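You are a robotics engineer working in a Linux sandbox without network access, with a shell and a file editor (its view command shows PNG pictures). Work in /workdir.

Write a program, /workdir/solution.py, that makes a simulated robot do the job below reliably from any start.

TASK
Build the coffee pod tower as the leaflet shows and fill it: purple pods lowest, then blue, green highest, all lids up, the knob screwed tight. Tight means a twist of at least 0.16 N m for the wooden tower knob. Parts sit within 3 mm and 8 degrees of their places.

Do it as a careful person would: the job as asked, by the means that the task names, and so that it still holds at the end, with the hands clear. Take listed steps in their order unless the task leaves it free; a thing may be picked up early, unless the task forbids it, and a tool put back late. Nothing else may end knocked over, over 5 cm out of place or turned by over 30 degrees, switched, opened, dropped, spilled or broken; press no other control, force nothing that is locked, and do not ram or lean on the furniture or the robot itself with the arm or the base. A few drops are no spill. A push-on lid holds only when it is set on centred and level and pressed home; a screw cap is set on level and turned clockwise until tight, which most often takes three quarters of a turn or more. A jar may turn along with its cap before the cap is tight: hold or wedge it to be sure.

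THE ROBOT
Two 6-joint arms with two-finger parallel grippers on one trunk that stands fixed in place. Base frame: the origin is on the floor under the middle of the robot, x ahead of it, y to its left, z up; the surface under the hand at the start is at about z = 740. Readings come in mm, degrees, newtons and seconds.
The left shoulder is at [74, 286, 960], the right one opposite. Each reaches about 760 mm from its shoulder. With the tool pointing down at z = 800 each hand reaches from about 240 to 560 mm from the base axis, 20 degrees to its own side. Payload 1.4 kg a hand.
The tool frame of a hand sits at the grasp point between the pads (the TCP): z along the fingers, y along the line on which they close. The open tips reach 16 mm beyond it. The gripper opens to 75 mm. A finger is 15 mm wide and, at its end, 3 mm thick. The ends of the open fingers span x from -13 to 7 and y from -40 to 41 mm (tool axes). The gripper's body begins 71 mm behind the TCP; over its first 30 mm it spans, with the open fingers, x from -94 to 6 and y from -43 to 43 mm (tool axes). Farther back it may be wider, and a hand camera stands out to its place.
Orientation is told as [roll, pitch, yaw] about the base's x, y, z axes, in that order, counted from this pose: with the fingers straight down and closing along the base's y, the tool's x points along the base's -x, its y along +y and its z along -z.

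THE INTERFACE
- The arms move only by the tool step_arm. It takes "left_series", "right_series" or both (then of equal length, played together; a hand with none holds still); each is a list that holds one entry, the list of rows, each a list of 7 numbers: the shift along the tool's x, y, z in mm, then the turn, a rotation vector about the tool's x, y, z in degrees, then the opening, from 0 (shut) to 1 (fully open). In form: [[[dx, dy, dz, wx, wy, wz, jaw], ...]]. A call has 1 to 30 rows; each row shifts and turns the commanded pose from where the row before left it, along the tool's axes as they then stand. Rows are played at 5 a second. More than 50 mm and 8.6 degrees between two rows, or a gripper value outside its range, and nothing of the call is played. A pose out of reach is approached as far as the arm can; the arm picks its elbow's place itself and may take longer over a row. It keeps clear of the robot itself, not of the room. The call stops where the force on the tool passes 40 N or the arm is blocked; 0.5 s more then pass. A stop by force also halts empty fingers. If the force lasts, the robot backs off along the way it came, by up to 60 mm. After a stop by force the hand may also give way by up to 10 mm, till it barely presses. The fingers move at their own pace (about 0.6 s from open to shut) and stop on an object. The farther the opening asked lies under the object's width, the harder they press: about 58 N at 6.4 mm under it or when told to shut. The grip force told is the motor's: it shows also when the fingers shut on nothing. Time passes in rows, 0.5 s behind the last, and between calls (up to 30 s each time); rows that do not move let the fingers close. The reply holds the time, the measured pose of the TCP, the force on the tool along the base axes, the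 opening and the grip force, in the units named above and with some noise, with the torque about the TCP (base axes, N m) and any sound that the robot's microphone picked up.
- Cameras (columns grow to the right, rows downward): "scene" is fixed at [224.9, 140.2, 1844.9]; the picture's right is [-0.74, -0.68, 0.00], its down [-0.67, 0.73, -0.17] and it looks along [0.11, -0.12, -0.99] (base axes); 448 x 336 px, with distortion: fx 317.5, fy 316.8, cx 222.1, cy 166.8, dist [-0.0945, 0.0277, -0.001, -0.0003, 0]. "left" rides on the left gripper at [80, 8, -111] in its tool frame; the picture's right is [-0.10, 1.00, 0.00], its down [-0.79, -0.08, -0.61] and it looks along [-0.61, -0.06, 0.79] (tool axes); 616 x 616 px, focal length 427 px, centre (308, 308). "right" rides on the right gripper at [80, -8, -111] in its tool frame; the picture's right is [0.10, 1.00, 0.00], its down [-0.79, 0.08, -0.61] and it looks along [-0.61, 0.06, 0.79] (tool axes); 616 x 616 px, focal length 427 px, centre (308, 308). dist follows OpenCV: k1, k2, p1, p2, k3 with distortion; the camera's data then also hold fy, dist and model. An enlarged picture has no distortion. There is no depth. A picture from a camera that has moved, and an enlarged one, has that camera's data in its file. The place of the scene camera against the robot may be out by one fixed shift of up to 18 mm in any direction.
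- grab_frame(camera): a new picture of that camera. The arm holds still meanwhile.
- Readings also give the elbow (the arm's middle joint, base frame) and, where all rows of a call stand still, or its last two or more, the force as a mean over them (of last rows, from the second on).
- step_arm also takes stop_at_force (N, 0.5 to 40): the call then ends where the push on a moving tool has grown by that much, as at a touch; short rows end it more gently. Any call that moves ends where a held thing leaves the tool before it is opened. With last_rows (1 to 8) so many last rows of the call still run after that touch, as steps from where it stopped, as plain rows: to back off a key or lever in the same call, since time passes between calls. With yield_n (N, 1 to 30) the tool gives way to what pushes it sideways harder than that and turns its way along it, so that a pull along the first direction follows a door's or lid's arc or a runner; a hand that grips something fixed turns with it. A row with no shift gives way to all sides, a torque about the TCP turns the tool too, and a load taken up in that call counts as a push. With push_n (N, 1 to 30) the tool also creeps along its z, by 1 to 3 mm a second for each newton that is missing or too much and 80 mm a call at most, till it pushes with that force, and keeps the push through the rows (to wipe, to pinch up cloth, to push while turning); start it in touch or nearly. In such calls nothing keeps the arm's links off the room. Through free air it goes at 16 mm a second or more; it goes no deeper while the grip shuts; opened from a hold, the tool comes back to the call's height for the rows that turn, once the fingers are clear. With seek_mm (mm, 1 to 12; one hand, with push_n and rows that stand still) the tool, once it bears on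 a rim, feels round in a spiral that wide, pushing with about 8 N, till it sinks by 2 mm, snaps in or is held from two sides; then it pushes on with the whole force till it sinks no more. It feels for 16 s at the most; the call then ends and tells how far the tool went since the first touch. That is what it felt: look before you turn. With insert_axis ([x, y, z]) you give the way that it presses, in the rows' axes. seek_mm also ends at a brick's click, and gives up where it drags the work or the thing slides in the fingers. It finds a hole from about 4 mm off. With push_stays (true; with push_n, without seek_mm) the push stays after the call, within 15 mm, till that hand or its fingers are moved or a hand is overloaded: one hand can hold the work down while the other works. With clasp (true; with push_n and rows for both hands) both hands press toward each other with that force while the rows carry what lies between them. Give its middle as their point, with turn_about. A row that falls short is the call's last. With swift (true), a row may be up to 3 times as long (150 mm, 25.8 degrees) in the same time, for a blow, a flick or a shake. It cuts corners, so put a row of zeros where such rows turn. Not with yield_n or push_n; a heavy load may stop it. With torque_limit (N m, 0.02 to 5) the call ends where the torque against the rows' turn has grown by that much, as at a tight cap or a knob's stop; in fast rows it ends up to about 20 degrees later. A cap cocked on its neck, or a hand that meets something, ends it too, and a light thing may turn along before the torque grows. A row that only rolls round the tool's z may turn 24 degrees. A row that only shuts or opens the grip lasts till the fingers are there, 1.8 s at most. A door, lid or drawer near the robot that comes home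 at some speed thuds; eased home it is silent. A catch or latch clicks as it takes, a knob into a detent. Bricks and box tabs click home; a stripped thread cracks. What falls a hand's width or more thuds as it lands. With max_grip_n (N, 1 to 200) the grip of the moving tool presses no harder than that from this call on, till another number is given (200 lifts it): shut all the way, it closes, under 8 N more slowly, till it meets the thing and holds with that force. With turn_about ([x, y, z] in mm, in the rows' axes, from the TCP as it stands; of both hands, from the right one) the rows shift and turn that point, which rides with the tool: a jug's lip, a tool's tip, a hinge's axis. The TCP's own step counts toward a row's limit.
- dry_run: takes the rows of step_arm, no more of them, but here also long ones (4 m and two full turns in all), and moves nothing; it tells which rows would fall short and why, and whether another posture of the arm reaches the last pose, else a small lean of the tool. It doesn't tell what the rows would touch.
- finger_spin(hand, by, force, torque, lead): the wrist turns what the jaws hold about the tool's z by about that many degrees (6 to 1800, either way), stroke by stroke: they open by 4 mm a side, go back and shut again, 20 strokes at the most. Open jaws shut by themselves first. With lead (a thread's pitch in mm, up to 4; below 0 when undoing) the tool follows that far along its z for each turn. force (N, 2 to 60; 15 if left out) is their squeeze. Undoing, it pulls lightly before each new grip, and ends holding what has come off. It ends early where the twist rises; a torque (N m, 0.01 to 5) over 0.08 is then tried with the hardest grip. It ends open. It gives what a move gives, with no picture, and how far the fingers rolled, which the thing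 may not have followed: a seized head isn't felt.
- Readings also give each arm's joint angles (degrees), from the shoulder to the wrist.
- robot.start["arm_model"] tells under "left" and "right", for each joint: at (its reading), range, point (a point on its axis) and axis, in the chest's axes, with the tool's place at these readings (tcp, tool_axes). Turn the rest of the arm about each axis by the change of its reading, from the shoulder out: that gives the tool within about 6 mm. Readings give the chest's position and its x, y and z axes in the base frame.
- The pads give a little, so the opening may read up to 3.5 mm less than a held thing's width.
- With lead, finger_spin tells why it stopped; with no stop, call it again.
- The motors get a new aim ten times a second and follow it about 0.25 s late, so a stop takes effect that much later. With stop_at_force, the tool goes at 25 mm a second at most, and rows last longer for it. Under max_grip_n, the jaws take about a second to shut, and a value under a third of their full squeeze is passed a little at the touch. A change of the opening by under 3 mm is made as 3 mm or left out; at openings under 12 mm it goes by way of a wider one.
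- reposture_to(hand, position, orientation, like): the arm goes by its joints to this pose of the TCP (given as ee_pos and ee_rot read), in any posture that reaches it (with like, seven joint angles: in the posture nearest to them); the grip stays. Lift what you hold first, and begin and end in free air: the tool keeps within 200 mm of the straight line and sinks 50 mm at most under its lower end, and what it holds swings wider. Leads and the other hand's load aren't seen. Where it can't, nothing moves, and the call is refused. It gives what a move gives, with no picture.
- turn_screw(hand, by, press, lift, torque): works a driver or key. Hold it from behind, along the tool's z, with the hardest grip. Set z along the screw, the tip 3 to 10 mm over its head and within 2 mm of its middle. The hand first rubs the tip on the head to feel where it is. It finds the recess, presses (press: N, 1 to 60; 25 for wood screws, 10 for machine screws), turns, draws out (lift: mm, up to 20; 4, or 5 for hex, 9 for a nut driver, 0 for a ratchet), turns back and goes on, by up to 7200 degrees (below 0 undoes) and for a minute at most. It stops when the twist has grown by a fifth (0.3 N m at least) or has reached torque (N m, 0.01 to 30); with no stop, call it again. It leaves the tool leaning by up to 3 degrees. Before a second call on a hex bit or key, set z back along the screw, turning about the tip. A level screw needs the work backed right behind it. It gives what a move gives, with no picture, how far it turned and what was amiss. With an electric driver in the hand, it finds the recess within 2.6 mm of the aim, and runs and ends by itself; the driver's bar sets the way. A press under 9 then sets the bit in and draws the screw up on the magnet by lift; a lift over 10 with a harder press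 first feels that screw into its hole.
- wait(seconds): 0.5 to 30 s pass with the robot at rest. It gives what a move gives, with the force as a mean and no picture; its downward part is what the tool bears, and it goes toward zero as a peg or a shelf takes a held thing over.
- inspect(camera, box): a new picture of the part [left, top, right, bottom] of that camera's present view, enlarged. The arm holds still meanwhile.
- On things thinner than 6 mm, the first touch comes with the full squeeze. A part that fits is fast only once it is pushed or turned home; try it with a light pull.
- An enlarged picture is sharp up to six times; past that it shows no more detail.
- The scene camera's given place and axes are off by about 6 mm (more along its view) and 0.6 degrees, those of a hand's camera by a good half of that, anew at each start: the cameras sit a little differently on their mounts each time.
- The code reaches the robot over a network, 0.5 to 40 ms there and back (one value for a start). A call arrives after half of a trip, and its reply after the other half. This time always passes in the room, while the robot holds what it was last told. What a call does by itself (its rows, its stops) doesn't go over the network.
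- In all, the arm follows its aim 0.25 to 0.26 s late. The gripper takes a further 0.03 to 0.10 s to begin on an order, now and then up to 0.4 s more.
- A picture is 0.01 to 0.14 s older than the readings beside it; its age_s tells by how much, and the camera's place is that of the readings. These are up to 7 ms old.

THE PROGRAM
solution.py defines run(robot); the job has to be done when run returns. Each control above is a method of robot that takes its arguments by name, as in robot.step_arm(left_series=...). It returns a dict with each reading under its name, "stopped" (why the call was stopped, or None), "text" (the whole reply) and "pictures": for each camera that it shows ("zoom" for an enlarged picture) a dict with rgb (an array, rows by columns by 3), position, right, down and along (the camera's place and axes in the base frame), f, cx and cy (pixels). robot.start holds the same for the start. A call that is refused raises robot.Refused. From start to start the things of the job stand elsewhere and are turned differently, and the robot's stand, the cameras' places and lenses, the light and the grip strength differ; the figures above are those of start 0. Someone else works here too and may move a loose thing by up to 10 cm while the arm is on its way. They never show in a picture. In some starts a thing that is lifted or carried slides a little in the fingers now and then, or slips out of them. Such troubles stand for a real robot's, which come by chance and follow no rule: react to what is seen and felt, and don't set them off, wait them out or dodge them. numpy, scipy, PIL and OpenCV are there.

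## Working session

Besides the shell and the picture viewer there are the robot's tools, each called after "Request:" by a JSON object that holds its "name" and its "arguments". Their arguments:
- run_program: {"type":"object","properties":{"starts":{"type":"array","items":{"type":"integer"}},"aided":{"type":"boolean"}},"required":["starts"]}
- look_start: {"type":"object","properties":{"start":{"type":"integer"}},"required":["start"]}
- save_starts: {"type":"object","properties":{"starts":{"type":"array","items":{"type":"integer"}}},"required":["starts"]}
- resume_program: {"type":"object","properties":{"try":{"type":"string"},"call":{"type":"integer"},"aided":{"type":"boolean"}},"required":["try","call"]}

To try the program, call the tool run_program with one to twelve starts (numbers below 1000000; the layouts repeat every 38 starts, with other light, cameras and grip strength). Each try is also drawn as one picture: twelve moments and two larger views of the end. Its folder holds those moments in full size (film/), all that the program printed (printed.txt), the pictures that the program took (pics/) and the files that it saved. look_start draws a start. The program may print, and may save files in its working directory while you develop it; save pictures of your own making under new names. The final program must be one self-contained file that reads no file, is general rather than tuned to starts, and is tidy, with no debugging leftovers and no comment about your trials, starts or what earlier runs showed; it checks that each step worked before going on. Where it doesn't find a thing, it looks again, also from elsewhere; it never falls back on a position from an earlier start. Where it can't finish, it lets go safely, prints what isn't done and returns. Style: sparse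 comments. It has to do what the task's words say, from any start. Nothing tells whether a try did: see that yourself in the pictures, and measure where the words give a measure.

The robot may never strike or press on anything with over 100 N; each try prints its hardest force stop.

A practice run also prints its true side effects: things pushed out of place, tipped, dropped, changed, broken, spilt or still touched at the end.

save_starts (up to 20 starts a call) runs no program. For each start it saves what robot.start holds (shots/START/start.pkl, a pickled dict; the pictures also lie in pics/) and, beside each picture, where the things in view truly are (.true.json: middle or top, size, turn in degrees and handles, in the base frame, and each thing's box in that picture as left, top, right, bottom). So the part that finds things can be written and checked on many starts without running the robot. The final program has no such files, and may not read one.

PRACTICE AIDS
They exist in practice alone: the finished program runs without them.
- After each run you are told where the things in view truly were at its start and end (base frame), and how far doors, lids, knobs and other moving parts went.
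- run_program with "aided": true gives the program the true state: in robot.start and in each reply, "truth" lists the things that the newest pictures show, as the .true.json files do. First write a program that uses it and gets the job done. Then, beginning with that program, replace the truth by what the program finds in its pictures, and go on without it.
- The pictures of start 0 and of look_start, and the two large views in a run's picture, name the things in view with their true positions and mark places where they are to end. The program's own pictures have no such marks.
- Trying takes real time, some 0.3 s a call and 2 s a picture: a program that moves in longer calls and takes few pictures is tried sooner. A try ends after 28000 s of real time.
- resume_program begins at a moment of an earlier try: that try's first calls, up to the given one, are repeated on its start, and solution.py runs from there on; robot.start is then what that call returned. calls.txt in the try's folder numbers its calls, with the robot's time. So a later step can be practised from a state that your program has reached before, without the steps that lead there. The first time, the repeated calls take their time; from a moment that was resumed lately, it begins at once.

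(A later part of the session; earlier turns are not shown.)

View /workdir/view/m.png

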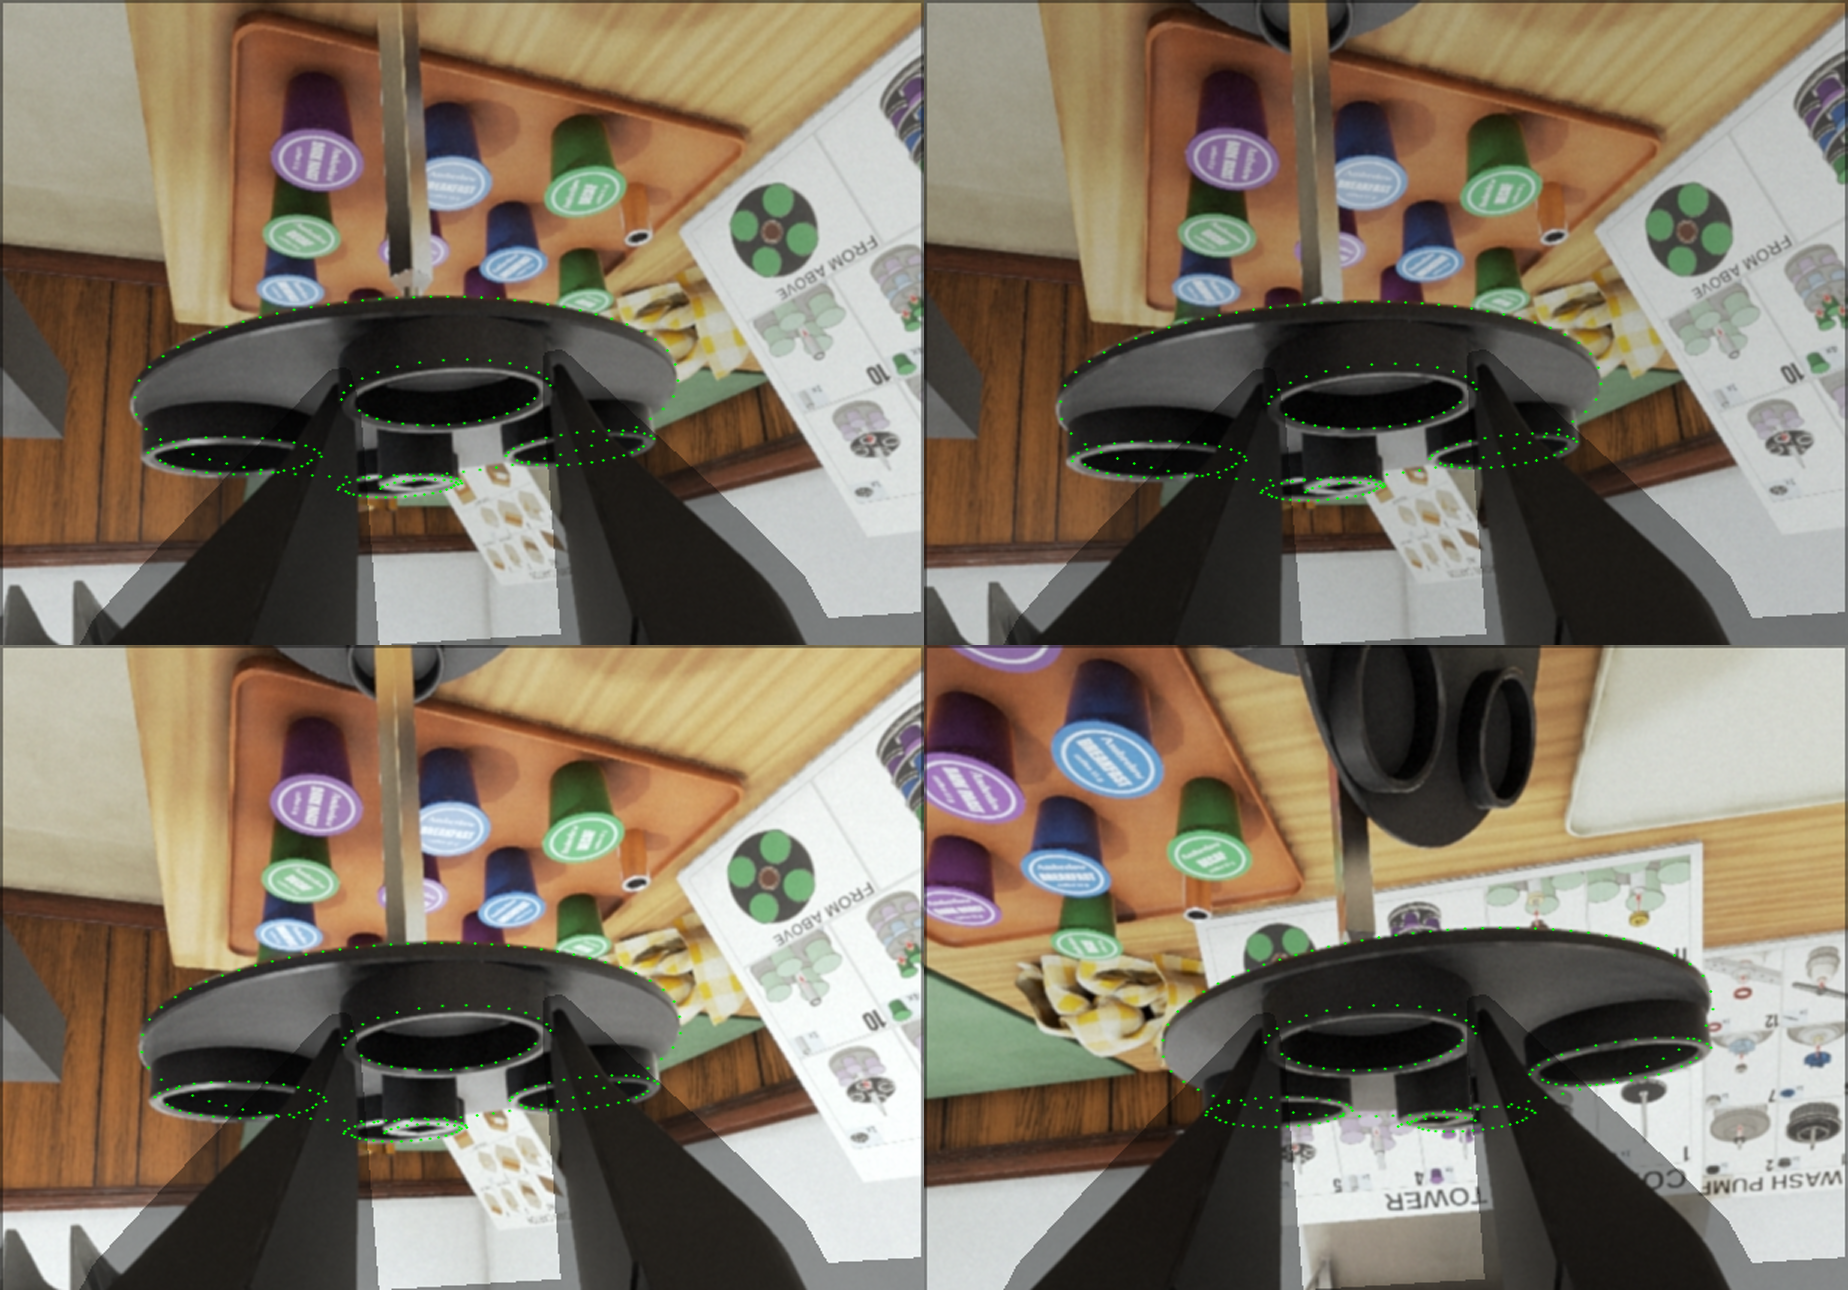

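```bash
cd /workdir && wc -l src/*.py && cat src/a_kin.py src/b_arm.py
```

```text
    97 src/a_kin.py
   148 src/b_arm.py
   232 src/c_plan.py
     1 src/cal.py
   293 src/d_see.py
    81 src/dbg.py
    37 src/dev.py
    24 src/e1.py
    24 src/e2.py
    51 src/e3.py
    51 src/e3b.py
    24 src/e4.py
    14 src/e5.py
    37 src/e6.py
    33 src/e7.py
    34 src/e8.py
   221 src/e_map.py
   547 src/f_job.py
  1949 total
from collections import Counter, namedtuple

import cv2
import numpy as np
from scipy.optimize import least_squares
from scipy.sparse.csgraph import dijkstra
from scipy.spatial.transform import Rotation as Rot

rad, deg, norm = np.radians, np.degrees, np.linalg.norm
UP = np.array([0., 0., 1.])
DOWN = np.diag([-1., 1., -1.])
LOW, HIGH = rad([-140, -88, -60, -178, -88, -118]), rad([140, 118, 85, -2, 88, 118])
UPPER, FORE, BEND, LINK = 264., np.hypot(245, 60), np.arctan2(245, 60), 74.
HAND = np.array([-44., 0., -166.3])


def turn(axis, angle):
    angle = np.asarray(angle, float)
    i, j = (axis + 1) % 3, (axis + 2) % 3
    R = np.zeros(angle.shape + (3, 3))
    R[..., axis, axis] = 1
    R[..., i, i] = R[..., j, j] = np.cos(angle)
    R[..., j, i] = np.sin(angle)
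    R[..., i, j] = -np.sin(angle)
    return R


def spin(vector):
    return Rot.from_rotvec(vector, degrees=True).as_matrix()


def unspin(R):
    return Rot.from_matrix(R).as_rotvec(degrees=True)


def aim(yaw, tilt=0.):
    """Tool axes with a level closing line; a negative tilt points the fingers outward."""
    return turn(2, rad(yaw)) @ turn(1, rad(tilt)) @ DOWN


def heading(angle):
    angle = rad(angle)[..., None]
    return np.cos(angle) * [1, 0, 0] + np.sin(angle) * [0, 1, 0]


def bearing(v):
    return deg(np.arctan2(v[..., 1], v[..., 0]))


def wrap(angle, period=360.):
    return (angle + period / 2) % period - period / 2


def at(p, z):
    return np.array([p[0], p[1], z], float)


def apart(a, b):
    return norm(np.asarray(a)[..., :2] - np.asarray(b)[..., :2], axis=-1)


def forward(base, q):
    """Tool pose, the points of joints 2 to 5 and the wrist's axes."""
    a, b, c, d, e, g = np.moveaxis(q, -1, 0)
    out = heading(deg(a))

    def lean(t):
        return np.sin(t)[..., None] * out + np.cos(t)[..., None] * UP

    shoulder = base + 20 * out
    elbow = shoulder + UPPER * lean(b)
    knuckle = elbow + FORE * lean(b + c + BEND)
    wrist = knuckle - LINK * lean(b + c + d)
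    W = turn(2, a) @ turn(1, b + c + d) @ turn(0, e)
    R = W @ turn(2, g)
    return wrist + R @ HAND, R @ DOWN, np.stack([shoulder, elbow, knuckle, wrist], -2), W


def inverse(base, p, R):
    R = R @ DOWN
    w = p - R @ HAND - base
    a = np.arctan2(w[..., 1], w[..., 0])
    M = turn(2, -a) @ R
    s = np.arctan2(M[..., 0, 2], M[..., 2, 2])
    e = -np.arcsin(np.clip(M[..., 1, 2], -1, 1))
    g = np.arctan2(M[..., 1, 0], M[..., 1, 1])
    r = np.hypot(w[..., 0], w[..., 1]) - 20 + LINK * np.sin(s)
    z = w[..., 2] + LINK * np.cos(s)
    with np.errstate(invalid='ignore'):
        k = np.arccos((r * r + z * z - UPPER ** 2 - FORE ** 2) / (2 * UPPER * FORE))
    b = np.arctan2(r, z) - np.arctan2(FORE * np.sin(k), UPPER + FORE * np.cos(k))
    return np.stack([a, b, k - BEND, s - b - k + BEND, e, g], -1)


def slack(q):
    """Degrees left to the nearest joint limit."""
    return np.nan_to_num(deg(np.minimum(q - LOW, HIGH - q)).min(-1), nan=-99.)


class Trouble(Exception):
    pass


class Arm:
    # Joint offsets, base shift, base tilt, camera shift, camera turn, sag of joints 2 to 5.
    PRIOR = np.array([0] * 6 + [3.5, 0, -2, 0, -1, 0] + [0] * 6 + [.16, -.18, 1.15, 1.4])
    SPREAD = np.array([1.5, 1.5, 1.5, 1.5, 4, 4, 4, 5, 4, .5, .8, .3, 3, 3, 3, .4, .4, .4, .1, .1, .25, .4])

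    def __init__(self, robot, name):
        self.robot, self.name, self.reply = robot, name, robot.start
        points = robot.start['arm_model'][name]['point']
        self.base = np.array(robot.start['chest position']) + [points[0][0], points[0][1], points[1][2]]
        self.side = np.sign(self.base[1])
        self.x = self.PRIOR.copy()
        self.sent = self.read()
        self.goal = self.joints()
        picture, (p, R) = robot.start['pictures'][name], self.sent
        axes = np.array([picture[key] for key in ('right', 'down', 'along')]).T
        self.mount = R.T @ (picture['position'] - p), spin(unspin(R.T @ axes))
        self.jaw = 1.
        self.lag = np.zeros(6)
        self.load = None
        self.fitted = False

    def read(self):
        R = Rot.from_euler('xyz', self.reply[self.name + '_ee_rot'], degrees=True).as_matrix() @ DOWN
        return np.array(self.reply[self.name + '_ee_pos'], float), R

    def joints(self):
        return inverse(self.base, *self.read())

    def opening(self):
        return self.reply[self.name + '_opening']

    def force(self):
        return np.array(self.reply[self.name + '_force'])

    def bend(self, q, x):
        """True minus read joint angles."""
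        p, R, points, W = forward(self.base, q + rad(x[:6]))
        lever = (p + R @ [-35, 0, -120])[..., None, :] - points
        pitch = heading(deg(q[..., 0]) + 90)
        axes = np.stack([pitch, pitch, pitch, W[..., 0]], -2)
        moment = (np.cross(lever, -UP) * axes).sum(-1) / 100
        extra = np.zeros(q.shape)
        extra[..., 1:5] = moment * x[18:22]
        return rad(x[:6] + extra)

    def tool(self, q=None, x=None):
        """Where the tool truly is at the read joint angles q."""
        q = self.joints() if q is None else q
        x = self.x if x is None else x
        p, R = forward(self.base, q + self.bend(q, x))[:2]
        B = spin(x[9:12])
        return (p - self.base) @ B.T + self.base + x[6:9], B @ R

    def solve(self, p, R):
        B = spin(self.x[9:12])
        q = inverse(self.base, (p - self.base - self.x[6:9]) @ B + self.base, B.T @ R)
        return q - self.bend(q - rad(self.x[:6]), self.x)

    def lens(self, x=None):
        """The camera's place and axes in the tool's frame."""
        x = self.x if x is None else x
        return self.mount[0] + x[12:15], spin(x[15:18]) @ self.mount[1]

    def eye(self, q=None, x=None):
        (p, R), (shift, axes) = self.tool(q, x), self.lens(x)
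        return p + R @ shift, R @ axes

    def play(self, path, rest=0, **options):
        """Sends the arm through the joint angles in path."""
        rows, (p0, R0) = [], self.sent
        for q in path:
            if slack(q) < 0:
                raise Trouble('a pose is out of reach')
            p, R = forward(self.base, q + self.lag)[:2]
            shift, twist = p - p0, unspin(R0.T @ R)
            n = int(max(norm(shift) / 48, norm(twist) / 8.4)) + 1
            for k in range(n):
                rows.append([*((R0 @ spin(twist * k / n)).T @ shift / n).tolist(), *(twist / n).tolist(), self.jaw])
            p0, R0 = p, R
        rows += [[0.] * 6 + [self.jaw]] * rest
        for k in range(0, len(rows), 30):
            self.reply = self.robot.step_arm(**{self.name + '_series': [rows[k:k + 30]]}, **options)
            why = self.reply['stopped'] or ('out of reach' in self.reply['text'] and 'out of reach')
            if why:
                self.anchor()
                raise Trouble(why)
        self.sent = p0, R0
        if len(path):
            self.goal = path[-1]

    def anchor(self):
        """Gives the arm its present pose outright, so that the commanded pose is known again."""
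        self.sent, self.goal, self.lag = self.read(), self.joints(), np.zeros(6)
        if 'commanded pose is now the measured' in self.reply.get('text', ''):
            return
        told = {key: self.reply[f'{self.name}_{key}'] for key in ('ee_pos', 'ee_rot', 'joint angles')}
        self.reply = self.robot.reposture_to(hand=self.name, position=told['ee_pos'], orientation=told['ee_rot'], like=told['joint angles'])

    def go(self, p, R, step=25.):
        p0, R0 = self.tool(self.goal)
        twist = unspin(R0.T @ R)
        t = np.linspace(0, 1, int(max(norm(p - p0) / step, norm(twist) / (step / 4))) + 2)[1:, None]
        self.play(self.solve(p0 + t * (p - p0), R0 @ spin(t * twist)))

    def steer(self, p, R, gain=.55):
        """Works off part of what friction and weight leave between this pose and the readings."""
        self.lag = self.lag + gain * np.nan_to_num(self.solve(p, R) - self.joints())

    def trim(self, within=.5, height=False, tries=6):
        p, R = self.tool(self.goal)
        for _ in range(tries):
            now, axes = self.tool()
            wanted = p if height else at(p, now[2])
            if norm(wanted - now) < within and norm(unspin(R.T @ axes)) < 1.3 * within:
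                break
            self.steer(wanted, R)
            self.play([self.goal])

    def sink(self, p, R, longest=20., guided=False):
        """Lowers the tool down the vertical through p till it is there or held up; returns the height left."""
        z, pushed = self.tool(self.goal)[0][2], -5.
        now = self.tool()[0]
        while now[2] - p[2] > .8 and pushed < 7:
            step = np.clip((now[2] - p[2]) / 2.5, 2.5, longest)
            self.steer(now if guided else at(p, now[2]), R, .5 if pushed <= 0 else .1)
            z -= step
            self.go(at(p, z), R, 8)
            before, now = now, self.tool()[0]
            gained = before[2] - now[2]
            pushed = 0 if gained > .45 * step else pushed + step - gained
        if pushed > 0:
            self.go(at(p, z + pushed), R)
        return now[2] - p[2]

    def grip(self, width, force=None):
        self.jaw = float(np.clip(width / 75., 0, 1))
        for _ in range(4):
            before = self.opening()
            self.play([], rest=2, **({} if force is None else {'max_grip_n': force}))
            if abs(self.opening() - before) < .4 or abs(self.opening() - width) < 2:
                break
        return self.opening()
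```

```bash
cd /workdir && cat src/c_plan.py
```

```text
TABLE = 740.
# Outlines as (radius, height) from the bottom up.
SHAPE = {
    'pod': [(18, 0), (20.3, 22), (25.5, 45)],
    'sleeve': [(10, 0), (10, 20), (10, 40)],
    'washer': [(13, 0), (13, 8)],
    'knob': [(11, 0), (15.6, 11), (16.75, 13.8), (17.25, 23), (13.75, 30)],
    'tier': [(74, 0), (74, 12), (11.2, 22)],
    'foot': [(74, 0), (74, 10), (13, 16), (7, 205), (3, 222)],
}


class Thing:
    def __init__(self, kind, p, R=np.eye(3), colour=None):
        self.kind, self.p, self.R, self.colour = kind, np.array(p, float), R, colour
        self.height = SHAPE[kind][-1][1]
        self.radius = max(r for r, _ in SHAPE[kind])

    def __str__(self):
        return f'{self.colour} {self.kind}' if self.colour else self.kind

    def moved(self, p, R=None):
        return Thing(self.kind, p, self.R if R is None else R, self.colour)

    def seen_from(self, p, R):
        return self.moved(R.T @ (self.p - p), R.T @ self.R)

    def set_in(self, p, R):
        return self.moved(p + R @ self.p, R @ self.R)

    def take_pose(self, other):
        self.p, self.R = other.p, other.R

    def same(self, other):
        return self.kind == other.kind and norm(self.p - other.p) < max(.7 * self.radius, 14)

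    def lean(self):
        return deg(np.arccos(np.clip(self.R[2, 2], -1, 1)))

    def point(self, h):
        return self.p + h * self.R[:, 2]

    def skin(self):
        rings = [r * heading(np.linspace(0, 360, int(r / 2) + 6, endpoint=False)) + h * UP for r, h in SHAPE[self.kind]]
        return self.p + np.concatenate(rings) @ self.R.T

    def solids(self):
        """Upright cylinders (x, y, radius, top) that hold the thing."""
        if self.lean() < 12:
            return [(*self.p[:2], r, self.p[2] + h) for r, h in SHAPE[self.kind][1:]]
        middle, skin = self.point(self.height / 2), self.skin()
        return [(*middle[:2], apart(skin, middle).max(), skin[:, 2].max())]


def block(*spans, step=9.):
    """Points over the faces of a box."""
    sides = [np.linspace(a, b, int((b - a) / step) + 2) for a, b in spans]
    points = np.stack(np.meshgrid(*sides, indexing='ij'), -1)
    outer = np.ones(points.shape[:3], bool)
    outer[1:-1, 1:-1, 1:-1] = False
    return points[outer]


def hand_points(opening, side):
    """Points of the fingers and of the rest of the hand, in the tool's axes."""
    fingers = []
    for z in np.linspace(16, -60, 10):
        back = np.interp(z, [-52, -38, 16], [-95, -60, -5])
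        thick = np.interp(z, [-50, 16], [27, 3])
        for x in np.linspace(back, 7, int((7 - back) / 9) + 2):
            fingers += [(x, s * (opening / 2 + y), z) for s in (-1, 1) for y in (0, thick)]
    wide = max(46, opening / 2 + 28)
    body = [block((-95, 8), (-wide, wide), (-86, -64), step=11), block((-95, -16), (-28, 28), (-150, -100), step=22),
            block((8, 70), (4 * side - 8, 4 * side + 8), (-126, -118), step=11),
            block((69, 103), (8 * side - 15, 8 * side + 15), (-138, -104), step=11)]
    return np.array(fingers), np.concatenate(body)


def gap(points, solids, radius=0.):
    """Least distance from each set of points to the cylinders."""
    points = points.astype(np.float32)
    least = np.full(points.shape[:-2], 60.)
    low, high = points.reshape(-1, 3).min(0) - 60 - radius, points.reshape(-1, 3).max(0) + 60 + radius
    for x, y, r, top in np.float32(solids):
        if top > low[2] and low[0] - r < x < high[0] + r and low[1] - r < y < high[1] + r:
            out, over = np.hypot(points[..., 0] - x, points[..., 1] - y) - r, points[..., 2] - top
            d = np.where((out > 0) & (over > 0), np.hypot(out, over), np.maximum(out, over))
            least = np.minimum(least, d.min(-1) - radius)
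    return least


def pose(stance):
    """A stance is the TCP's x, y, z with the tool's yaw and tilt."""
    return stance[..., :3], aim(stance[..., 3], stance[..., 4])


def stances(p, point, yaw, tilt):
    """Stances that bring this point of the tool to p."""
    yaw, tilt = np.broadcast_arrays(np.array(yaw, float), np.array(tilt, float))
    tcp = p - (aim(yaw, tilt) @ np.array(point, float)[..., None])[..., 0]
    return np.concatenate([tcp, yaw[..., None], tilt[..., None]], -1)


def lifted(stance, dz):
    return stance + np.array([0, 0, dz, 0, 0])


class Planner(Arm):
    rear = np.inf

    def __init__(self, robot, name):
        super().__init__(robot, name)
        self.shunned = []

    def stance(self):
        p, R = self.tool(self.goal)
        yaw = bearing(R[:, 1]) - 90
        return np.array([*p, wrap(yaw), deg(np.arctan2(-R[:, 2] @ heading(yaw), -R[2, 2]))])

    def polar(self, s):
        a = bearing(s[..., :3] - self.base)
        return np.stack([a, apart(s, self.base), s[..., 2], wrap(s[..., 3] - a), s[..., 4]], -1)

    def unpolar(self, c):
        c = np.asarray(c, float)
        xy = self.base[:2] + c[..., 1:2] * heading(c[..., 0])[..., :2]
        return np.concatenate([xy, np.stack([c[..., 2], c[..., 0] + c[..., 3], c[..., 4]], -1)], -1)

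    def reach(self, stances):
        with np.errstate(invalid='ignore'):
            return slack(self.solve(*pose(stances)))

    def room(self, stances, solids, opening, moving=False):
        """Clearance of the arm at each stance; on the move also of the load, and from low things that may have been moved."""
        p, R = pose(stances)
        fingers, body = hand_points(opening, self.side)
        if moving and self.load:
            fingers = np.concatenate([fingers, self.load.skin()])
        points = p[..., None, :] + np.concatenate([fingers, body]) @ np.swapaxes(R, -1, -2)
        _, _, joints, W = forward(self.base, np.nan_to_num(inverse(self.base, p, R)))
        elbow, knuckle, wrist = (joints[..., k, :] for k in (1, 2, 3))
        links = [wrist + W @ [x, 0, 10] for x in (0, 30, 58)] + [knuckle + t * (elbow - knuckle) for t in np.arange(0, .9, .12)]
        ground = points[..., 0 if moving else len(fingers):, 2].min(-1) - TABLE - (38 if moving else 14)
        leaflet = (self.rear + .6 * (points[..., 2] - TABLE) - points[..., 0]).min(-1)
        column = [(*self.base[:2], 80, self.base[2] + 30)]
        return np.min([gap(points, list(solids) + column), gap(np.stack(links, -2), solids, 42.), ground, leaflet], 0)

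    def rate(self, options, solids, opening, rise, extra=0.):
        """Cost and index of the best of these stances from which the hand can go straight up by rise."""
        cost = np.full(len(options), np.inf)
        reach = np.minimum(self.reach(options), self.reach(lifted(options, rise)))
        good = reach > 4
        if good.any():
            room = np.min([self.room(lifted(options[good], dz), solids, opening) for dz in np.linspace(0, rise, 3)], 0)
            cost[good] = np.where(room > 3, 20 / np.clip(room, 3, 20), np.inf) + 15 / np.minimum(reach[good], 25)
            _, radius, _, twist, tilt = self.polar(options).T
            cost += extra + np.square((radius - 360) / 150) + np.square(twist / 80) + np.abs(tilt + 10) / 60
            for stance, penalty in self.shunned:
                cost[(apart(options, stance) < 15) & (np.abs(wrap(options[:, 3] - stance[3])) < 25)] += penalty
        return cost.min(), cost.argmin()

    def viewpoint(self, p, solids, twist=0., tilt=0., distance=190.):
        """A free stance from which the camera sees p, as near as may be to the wishes."""
        twists, tilts, distances = (part.ravel() for part in np.meshgrid(np.arange(-120, 121, 15), np.arange(-40, 21, 10), (170, 200, 240, 290, 350, 420)))
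        points = self.lens()[0] + distances[:, None] * [-.34, 0, .94]
        options = stances(p, points, bearing(p - self.base) + twists, tilts)
        order = np.argsort(np.abs(twists - twist) / 30 + np.abs(tilts - tilt) / 10 + np.abs(distances - distance) / 40)
        options = options[order][self.reach(options[order]) > 6]
        for k in range(0, len(options), 25):
            for stance in options[k:k + 25][self.room(options[k:k + 25], solids, self.opening(), True) > 22]:
                return stance
        raise Trouble('no place to look from')

    def length(self, a, b):
        d = a - b
        return norm(np.stack([rad(d[..., 0]) * (a[..., 1] + b[..., 1]) / 2, d[..., 1], d[..., 2], 3 * d[..., 3], 4 * d[..., 4]], -1), axis=-1)

    def between(self, a, b, step):
        return self.unpolar(a + np.linspace(0, 1, int(self.length(a, b) / step) + 2)[:, None] * (b - a))

    def route(self, start, end, solids):
        """Polar corner points of a short, clear way between two stances."""
        opening = max(self.opening(), 75 * self.jaw)
        ends = np.array([start, end])
        a, b = self.polar(ends)
        near, tight = self.room(ends, solids, opening, True), min(1.5, self.reach(ends).min() - .3)

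        def clear(stances):
            need = np.minimum(margin, (near - 1.5 + .2 * norm(stances[:, None, :3] - ends[:, :3], axis=-1)).min(1))
            return (self.reach(stances) > tight) & (self.room(stances, solids, opening, True) > need)

        def free(one, other):
            return all(clear(self.between(one, other, step)).all() for step in (45, 8))

        rungs = [(r, z, keep) for z in (max(a[2], b[2]) + 10, 930, 1000, 1030) for r, keep in ((900, 1), (390, 1), (290, .3))]
        ladder = [[c[0], min(c[1], r), max(c[2], z), c[3] * keep, c[4] * keep] for c in (a, b) for r, z, keep in rungs]
        rng = np.random.default_rng(0)
        t = rng.choice([0, 0, .25, .5, .75, 1, 1], (200, 1))
        vias = a + t * (b - a) + rng.uniform([-20, -200, -30, -40, -25], [20, 50, 220, 40, 10], (200, 5)) * rng.uniform(.2, 1, (200, 1))
        for margin, count, rounds in ((16, 0, 300), (16, 100, 900), (9, 200, 1500)):
            if free(a, b):
                return [a, b]
            nodes = np.unique(np.concatenate([ladder, vias[:count]]), axis=0)
            nodes = np.concatenate([[a, b], nodes[clear(self.unpolar(nodes))]])
            cost, checked = self.length(nodes[:, None], nodes[None]) + 50, set()
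            for _ in range(rounds):
                total, before = dijkstra(cost, indices=0, return_predecessors=True)
                if np.isinf(total[1]):
                    break
                way = [1]
                while way[0] != 0:
                    way.insert(0, before[way[0]])
                for i, j in sorted(zip(way, way[1:]), key=min):
                    if (i, j) not in checked and not free(nodes[i], nodes[j]):
                        cost[i, j] = cost[j, i] = np.inf
                        break
                    checked.add((i, j))
                else:
                    return nodes[way]
        self.shunned.append((end, np.inf))
        raise Trouble('there is no clear way')

    def travel(self, stance, solids, step=32.):
        way = self.route(self.stance(), stance, solids)
        path = []
        for a, b in zip(way, way[1:]):
            q = self.solve(*pose(self.between(a, b, step)[1:]))
            path += [*q, q[-1]]
        self.lag = np.zeros(6)
        self.play(path)
```

```bash
cd /workdir && cat src/d_see.py
```

```text
AREA = np.array([[130., -580.], [790., 840.]])
HUES = {'purple': 277., 'blue': 211., 'green': 138.}
RISE, FALL, EDGE, RIDGE = range(4)
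SEAT, RING, PRINT = 50., 11.8, 20.35
ROUND = heading(np.arange(0, 360, 5))
# Radius and height of the circle by which each kind is spotted.
MARK = {'pod': (PRINT, 45), 'sleeve': (8.75, 40), 'washer': (13, 5), 'knob': (16.5, 21), 'disc': (74, 4), 'ring': (21.3, RING)}
# Circles on which a kind's colour is read, and its range of hue, saturation and value.
PAINT = {
    'pod': ((17, 18, 23), 45, (100, .07, .3), (310, 1, 1)),
    'sleeve': ((8.75,), 40, (0, 0, .45), (360, .42, 1)),
    'washer': ((7, 9, 11), 8, (32, .35, .25), (66, 1, 1)),
    'knob': ((4, 8, 12), 30, (4, .17, .12), (34, .8, .72)),
    'tier': ((28, 40, 52, 64), 3, (0, 0, 0), (360, .3, .62)),
    'foot': ((28, 40, 52, 64), 9, (0, 0, 0), (360, .3, .62)),
}
# How far a fit may shift (mm) and turn (degrees) a thing that stands on the table.
LOOSE = {
    'pod': (3, 3, .5, 1, 1, .01), 'sleeve': (3, 3, .15, .3, .3, .01), 'washer': (3, 3, .15, .7, .7, .01),
    'knob': (3, 3, .15, 3, 3, .01), 'tier': (3, 3, .5, .1, .1, 5), 'foot': (3, 3, .3, .05, .05, .01),
}
CLOSE = {kind: (4, 4, 1.2) + spread[3:] for kind, spread in LOOSE.items()}


def seats(tier, h=0.):
    return tier.p + (SEAT * heading(np.arange(45, 360, 90)) + h * UP) @ tier.R.T


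def contour(thing, eye):
    """Points, tangents, outward directions and sorts of the edges that show from eye, in the thing's frame."""
    eye = (eye - thing.p) @ thing.R
    parts = []

    def circle(middle, r, count, sort, side=0):
        out = heading(np.arange(count) * 360 / count)
        facing = out @ (eye - middle) / max(eye[2] - middle[2], 1)
        keep = (eye[2] > middle[2] + .15 * apart(eye, middle)) & ((facing > .25) if side > 0 else (facing < -.1) if side else np.ones(count, bool))
        parts.append((middle + r * out[keep], np.cross(UP, out[keep]), out[keep], np.full(keep.sum(), sort)))

    def outline(profile, count, sort):
        skin = np.concatenate([r * ROUND + h * UP for r, h in profile])
        middle = skin.mean(0)
        axes = np.linalg.svd((middle - eye)[None])[2]
        rays = (skin - eye) @ axes.T
        flat = np.float32(rays[:, 1:] / np.abs(rays[:, :1]))
        hull = cv2.convexHull(flat, returnPoints=False)[:, 0]
        hull = np.append(hull, hull[0])
        run = np.append(0, np.cumsum(norm(np.diff(flat[hull], axis=0), axis=1)))
        t = np.arange(count) * run[-1] / count
        points, ahead, behind = (np.stack([np.interp((t + d) % run[-1], run, c) for c in skin[hull].T], 1) for d in np.array([0, .2, -.2]) * t[1])
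        along = (ahead - behind) / norm(ahead - behind, axis=1, keepdims=True)
        parts.append((points, along, (points - middle) / norm(points - middle, axis=1, keepdims=True), np.full(count, sort)))

    top = thing.height * UP
    if thing.kind == 'pod':
        circle(top, PRINT, 64, RIDGE)
        outline([(17.6, .5), (25.5, 44), (25.5, 45)], 40, EDGE)
    elif thing.kind == 'sleeve':
        circle(top, 7.5, 28, RISE)
        circle(top, 10, 28, FALL)
        outline(SHAPE['sleeve'], 36, EDGE)
    elif thing.kind == 'washer':
        outline([(12.1, 0), (13, .9), (13, 7.1), (12.1, 8)], 48, EDGE)
        circle(top, 5, 12, EDGE)
    elif thing.kind == 'knob':
        outline(SHAPE['knob'][1:], 56, EDGE)
        circle(top, SHAPE['knob'][-1][0], 40, EDGE, 1)
    elif thing.kind == 'foot':
        outline([(74, 0), (74, 9)], 90, RISE)
        circle(15 * UP, 13, 32, FALL)
    else:
        outline([(74, 0), (74, 2.7)], 72, RISE)
        for seat in SEAT * heading(np.arange(45, 360, 90)) + RING * UP:
            circle(seat, 20, 32, RISE, -1)
            circle(seat, 22.5, 32, FALL, 1)
        circle(21.6 * UP, 11.2, 24, FALL, 1)
    return [np.concatenate(part) for part in zip(*parts)]


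def votes(feature, valid, radius, blur, level, ridge=False):
    """How well each pixel is the middle of a circle that is higher inside, or of a bright ring."""
    feature = cv2.GaussianBlur(feature, (0, 0), blur)
    valid = cv2.erode(np.uint8(valid), np.ones((int(3 * blur) * 2 + 1,) * 2, np.uint8)).astype(np.float32)
    gy, gx = np.gradient(feature * blur / level)
    if ridge:
        (gxy, gxx), gyy = np.gradient(gx * blur), np.gradient(gy * blur, axis=0)
    pad, (rows, columns) = int(radius) + 1, feature.shape
    score, count = np.zeros((2, rows + 2 * pad, columns + 2 * pad), np.float32)
    for c, s, _ in np.float32(heading(np.arange(0, 180, 15))):
        if ridge:
            main = gxx * -(c * c) - gxy * (2 * c * s) - gyy * (s * s)
            cross = gxx + gyy + main
        else:
            main, cross = gx * -c - gy * s, gy * c - gx * s
        vote = valid * main / np.sqrt(1 + main * main + 4 * cross * cross)
        for side in (1, -1):
            x, y = (pad - side * int(round(radius * t)) for t in (c, s))
            score[y:y + rows, x:x + columns] += vote if ridge or side > 0 else -vote
            count[y:y + rows, x:x + columns] += valid
    return (score / np.maximum(count, 16))[pad:-pad, pad:-pad]


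class View:
    def __init__(self, arm, picture, things=()):
        self.arm, self.q, self.opening, self.things = arm, arm.joints(), arm.opening(), list(things)
        self.image = cv2.GaussianBlur(picture['rgb'].astype(np.float32), (0, 0), .7)
        self.f, self.c = picture['f'], np.array([picture['cx'], picture['cy']]) - .5
        self.settle()

    def settle(self):
        """Takes over the arm's present calibration."""
        self.p, self.R = self.arm.eye(self.q)
        p, R = self.arm.tool(self.q)
        fingers = hand_points(self.opening, self.arm.side)[0]
        plate = block((-60, 8), (-200, 200), (-66, -60), step=400)
        self.free = np.ones(self.image.shape[:2], np.float32)
        self.free[:2] = self.free[:, :2] = self.free[:, -2:] = 0
        for part in (fingers[fingers[:, 1] > 0], fingers[fingers[:, 1] < 0], plate):
            self.hide(p + part @ R.T, 3 if self.arm.fitted else 10)
        self.free[int(self.project(p + R @ [8, 0, -60])[1]):] = 0

    def hide(self, points, margin=3):
        if ((points - self.p) @ self.R[:, 2]).min() > 5:
            hull = cv2.convexHull(np.int32(self.project(points)))
            cv2.fillConvexPoly(self.free, hull, 0)
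            cv2.polylines(self.free, [hull], True, 0, 2 * margin)

    def project(self, points):
        local = (points - self.p) @ self.R
        return self.f * local[..., :2] / np.maximum(local[..., 2:], 1) + self.c

    def ray(self, uv):
        """Unit direction in the camera's axes."""
        ray = np.append((uv - self.c) / self.f, 1)
        return ray / norm(ray)

    def sample(self, uv, image=None):
        uv = np.float32(uv).reshape(-1, uv.shape[-2], 2)
        return cv2.remap(self.image if image is None else image, uv, None, cv2.INTER_LINEAR)

    def shows(self, points):
        return self.sample(self.project(points), self.free)[0] > .99

    def flat(self, low, high, step):
        """The picture laid onto the level rectangle from low to high, and where that is good."""
        K = np.array([[self.f, 0, self.c[0]], [0, self.f, self.c[1]], [0, 0, 1]])
        H = K @ self.R.T @ np.array([[step, 0, 0], [0, step, 0], low - self.p]).T
        size = tuple(int(n) for n in (high - low)[:2] / step)
        image, free = (cv2.warpPerspective(layer, H, size, flags=cv2.INTER_LINEAR | cv2.WARP_INVERSE_MAP) for layer in (self.image, self.free))
        x, y = np.ogrid[:size[0], :size[1]]
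        ahead = H[2, 0] * x + H[2, 1] * y + H[2, 2] > 0
        near = np.hypot(low[0] + step * x - self.p[0], low[1] + step * y - self.p[1]) < 1.9 * (self.p[2] - low[2])
        return image, (free > .99) & (ahead & near).T

    def spot(self, kind, base=TABLE + 2, near=None, within=120., least=.42):
        """Places at which the round mark of an upright thing of this kind seems to show, the best first."""
        radius, height = MARK[kind]
        step = 2.5 if kind == 'disc' else 1.4 if radius > 12 else 1.
        grid = np.stack(np.meshgrid(*(np.arange(a, b, 20) for a, b in AREA.T), base + height), -1).reshape(-1, 3)
        grid = grid[self.shows(grid) & (apart(grid, self.p) < 1.8 * (self.p[2] - base - height))]
        if near is not None:
            grid = grid[apart(grid, near) < within + radius + 15]
        if not len(grid):
            return []
        low, high = grid.min(0) - [30, 30, 0], grid.max(0) + 30
        image, valid = self.flat(low, high, step)
        red, green, blue = np.moveaxis(np.log(image + 10), -1, 0)
        if kind in ('pod', 'sleeve', 'ring'):
            score = votes(np.minimum(np.minimum(red, green), blue), valid, radius / step, 1.2, .012, True)
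        elif kind == 'washer':
            score = votes(green - blue, valid, radius / step, 1.5, .05)
        else:
            score = votes(-red - green, valid, radius / step, 1.6, .09)
        size = int(radius / step) | 1
        rows, columns = np.nonzero((score > least) & (score == cv2.dilate(score, np.ones((size, size), np.uint8))))
        found = [(score[i, j], at(low + [step * j, step * i, 0], base)) for i, j in zip(rows, columns)]
        return [p for _, p in sorted(found, key=lambda f: -f[0]) if near is None or apart(p, near) < within][:30]

    def covered(self, points, owner):
        """Which of the owner's points lie behind other things."""
        hidden = np.zeros(len(points), bool)
        for thing in self.things:
            if thing.same(owner) or apart(thing.p, owner.p) > thing.radius + owner.radius + apart(owner.p, self.p):
                continue
            radii, heights = np.transpose(SHAPE[thing.kind])
            h = np.arange(1, thing.height + .1, 3.5)
            local, eye = (points - thing.p) @ thing.R, (self.p - thing.p) @ thing.R
            t = (h - local[:, 2:]) / (eye[2] - local[:, 2:])
            off = np.hypot(*(local[:, k:k + 1] + t * (eye[k] - local[:, k:k + 1]) for k in (0, 1)))
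            hidden |= ((t > .01) & (t < 1) & (off < np.interp(h, heights, radii) + 1)).any(1)
        return hidden

    def edges(self, thing, reach):
        """The thing's contour points, and for each the nearest strong edge across it."""
        local, along, out, sort = contour(thing, self.p)
        points = thing.p + local @ thing.R.T
        uv = self.project(points)
        normal = (self.project(points + .1 * along @ thing.R.T) - uv)[:, ::-1] * [1, -1]
        normal /= norm(normal, axis=1, keepdims=True) + 1e-9
        normal *= np.sign(((self.project(points + .1 * out @ thing.R.T) - uv) * normal).sum(1, keepdims=True))
        t = np.arange(-reach - 2.5, reach + 2.51, .5)
        lines = uv[:, None] + t[:, None] * normal[:, None]
        colours, free = self.sample(lines), self.sample(lines, self.free) > .99
        shown = free[:, len(t) // 2 - 4:len(t) // 2 + 5].all(1) & ~self.covered(points, thing)
        slope, white = colours[:, 7:-3] - colours[:, 3:-7], colours.min(2)
        ridge = 2 * white[:, 5:-5] - white[:, :-10] - white[:, 10:]
        reply = np.choose(sort[:, None], [slope.mean(2), -slope.mean(2), norm(slope, axis=2) / 1.7, ridge]) * free[:, 5:-5]
        t, each = t[5:-5], np.arange(len(uv))
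        peaks = np.where((reply[:, 1:-1] >= reply[:, :-2]) & (reply[:, 1:-1] > reply[:, 2:]), reply[:, 1:-1], 0)
        k = (peaks * np.exp(-(t[1:-1] / reach) ** 2)).argmax(1) + 1
        a, b, c = (reply[each, k + d] for d in (-1, 0, 1))
        offset = t[k] + np.clip(.25 * (a - c) / np.minimum(a - 2 * b + c, -1e-6), -.5, .5)
        return points, uv + offset[:, None] * normal, normal, shown, shown & (peaks[each, k - 1] > 4.5), offset, sort

    def fit(self, things, spread, reaches=(5, 3, 2)):
        """The things moved as one onto their edges; spread tells how far they may shift (mm) and turn (degrees)."""
        pivot, moved = things[-1].point(things[-1].height), np.zeros(6)
        weights = np.diag(1 / np.square(np.array(spread, float)))

        def placed():
            R = spin(moved[3:])
            return [thing.moved(pivot + moved[:3] + R @ (thing.p - pivot), R @ thing.R) for thing in things]

        for reach in reaches:
            points, found, normal, _, good, _, sort = (np.concatenate(part) for part in zip(*(self.edges(thing, reach) for thing in placed())))
            if good.sum() < 8:
                break
            local, found, normal = (points[good] - pivot - moved[:3]) @ spin(moved[3:]), found[good], normal[good]
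            trust = np.where(sort[good] == EDGE, 1., 2.5)
            for _ in range(4):
                arms = local @ spin(moved[3:]).T
                points = pivot + moved[:3] + arms
                miss = ((self.project(points) - found) * normal).sum(1)
                seen = (points - self.p) @ self.R
                pull = self.f * np.c_[normal / seen[:, 2:], -(normal * seen[:, :2]).sum(1) / seen[:, 2] ** 2] @ self.R.T
                slopes = np.c_[pull, rad(np.cross(arms, pull))]
                weight = trust / (1 + (miss / (reach / 4)) ** 2)
                moved -= np.linalg.solve(slopes.T @ (slopes * weight[:, None]) + weights, slopes.T @ (weight * miss) + weights @ moved)
        return placed()

    def hue(self, thing):
        """The thing's hue in the picture, or None if its colour doesn't suit its kind."""
        radii, height, low, high = PAINT[thing.kind]
        points = thing.p + np.concatenate([r * heading(np.arange(0, 360, 15)) + height * UP for r in radii]) @ thing.R.T
        colours = self.sample(self.project(points))[0][self.shows(points) & ~self.covered(points, thing)]
        if len(colours) > 5:
            hsv = cv2.cvtColor(np.median(colours, 0)[None, None] / 255, cv2.COLOR_RGB2HSV)[0, 0]
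            if (hsv >= low).all() and (hsv <= high).all():
                return hsv[0]

    def match(self, thing):
        """The share of the thing's contour that is in view, and how well that part agrees with the picture."""
        _, _, _, shown, good, offset, sort = self.edges(thing, 3)
        hit = good & (np.abs(offset) < .9)
        share = np.mean([hit[sort == k].sum() / max(shown[sort == k].sum(), 8) for k in np.unique(sort)])
        return shown.mean(), share * (self.hue(thing) is not None)

    def follow(self, thing, spread, reaches=(7, 4, 2)):
        """The thing where it shows near its expected place, with the share in view and the match."""
        if not self.shows(thing.skin()).any():
            return thing, 0., 0.
        fitted, = self.fit([thing], spread, reaches)
        return fitted, *self.match(fitted)

    def guesses(self, kind, base, near, within):
        if kind not in ('tier', 'foot'):
            return [Thing(kind, p) for p in self.spot(kind, base, near, within)]
        found = []
        for p in self.spot('disc', base, near, within):
            if self.hue(Thing(kind, p)) is not None:
                rings = [ring for ring in self.spot('ring', base, p, 58, .5) if apart(ring, p) > 42]
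                if kind == 'tier' and len(rings) > 1:
                    yaw = bearing(heading(4 * bearing(np.array(rings[:4]) - p)).sum(0)) / 4 - 45
                    found.append(Thing(kind, p, turn(2, rad(yaw))))
                elif kind == 'foot' and len(rings) < 2:
                    found.append(Thing(kind, p))
        return found

    def find(self, kind, base=TABLE + 2, near=None, within=120.):
        """The upright things of this kind that clearly show."""
        spread = LOOSE[kind] if self.arm.fitted else (6, 6, 12, 4, 4, 5)
        found = []
        for guess in self.guesses(kind, base, near, within):
            if self.hue(guess) is not None:
                thing, = self.fit([guess], spread)
                seen, share = self.match(thing)
                if seen > .45 and share > .66 and all(apart(thing.p, other.p) > thing.radius for other in found):
                    if kind == 'pod':
                        thing.colour = min(HUES, key=lambda name: abs(HUES[name] - self.hue(thing)))
                    found.append(thing)
        return found
```

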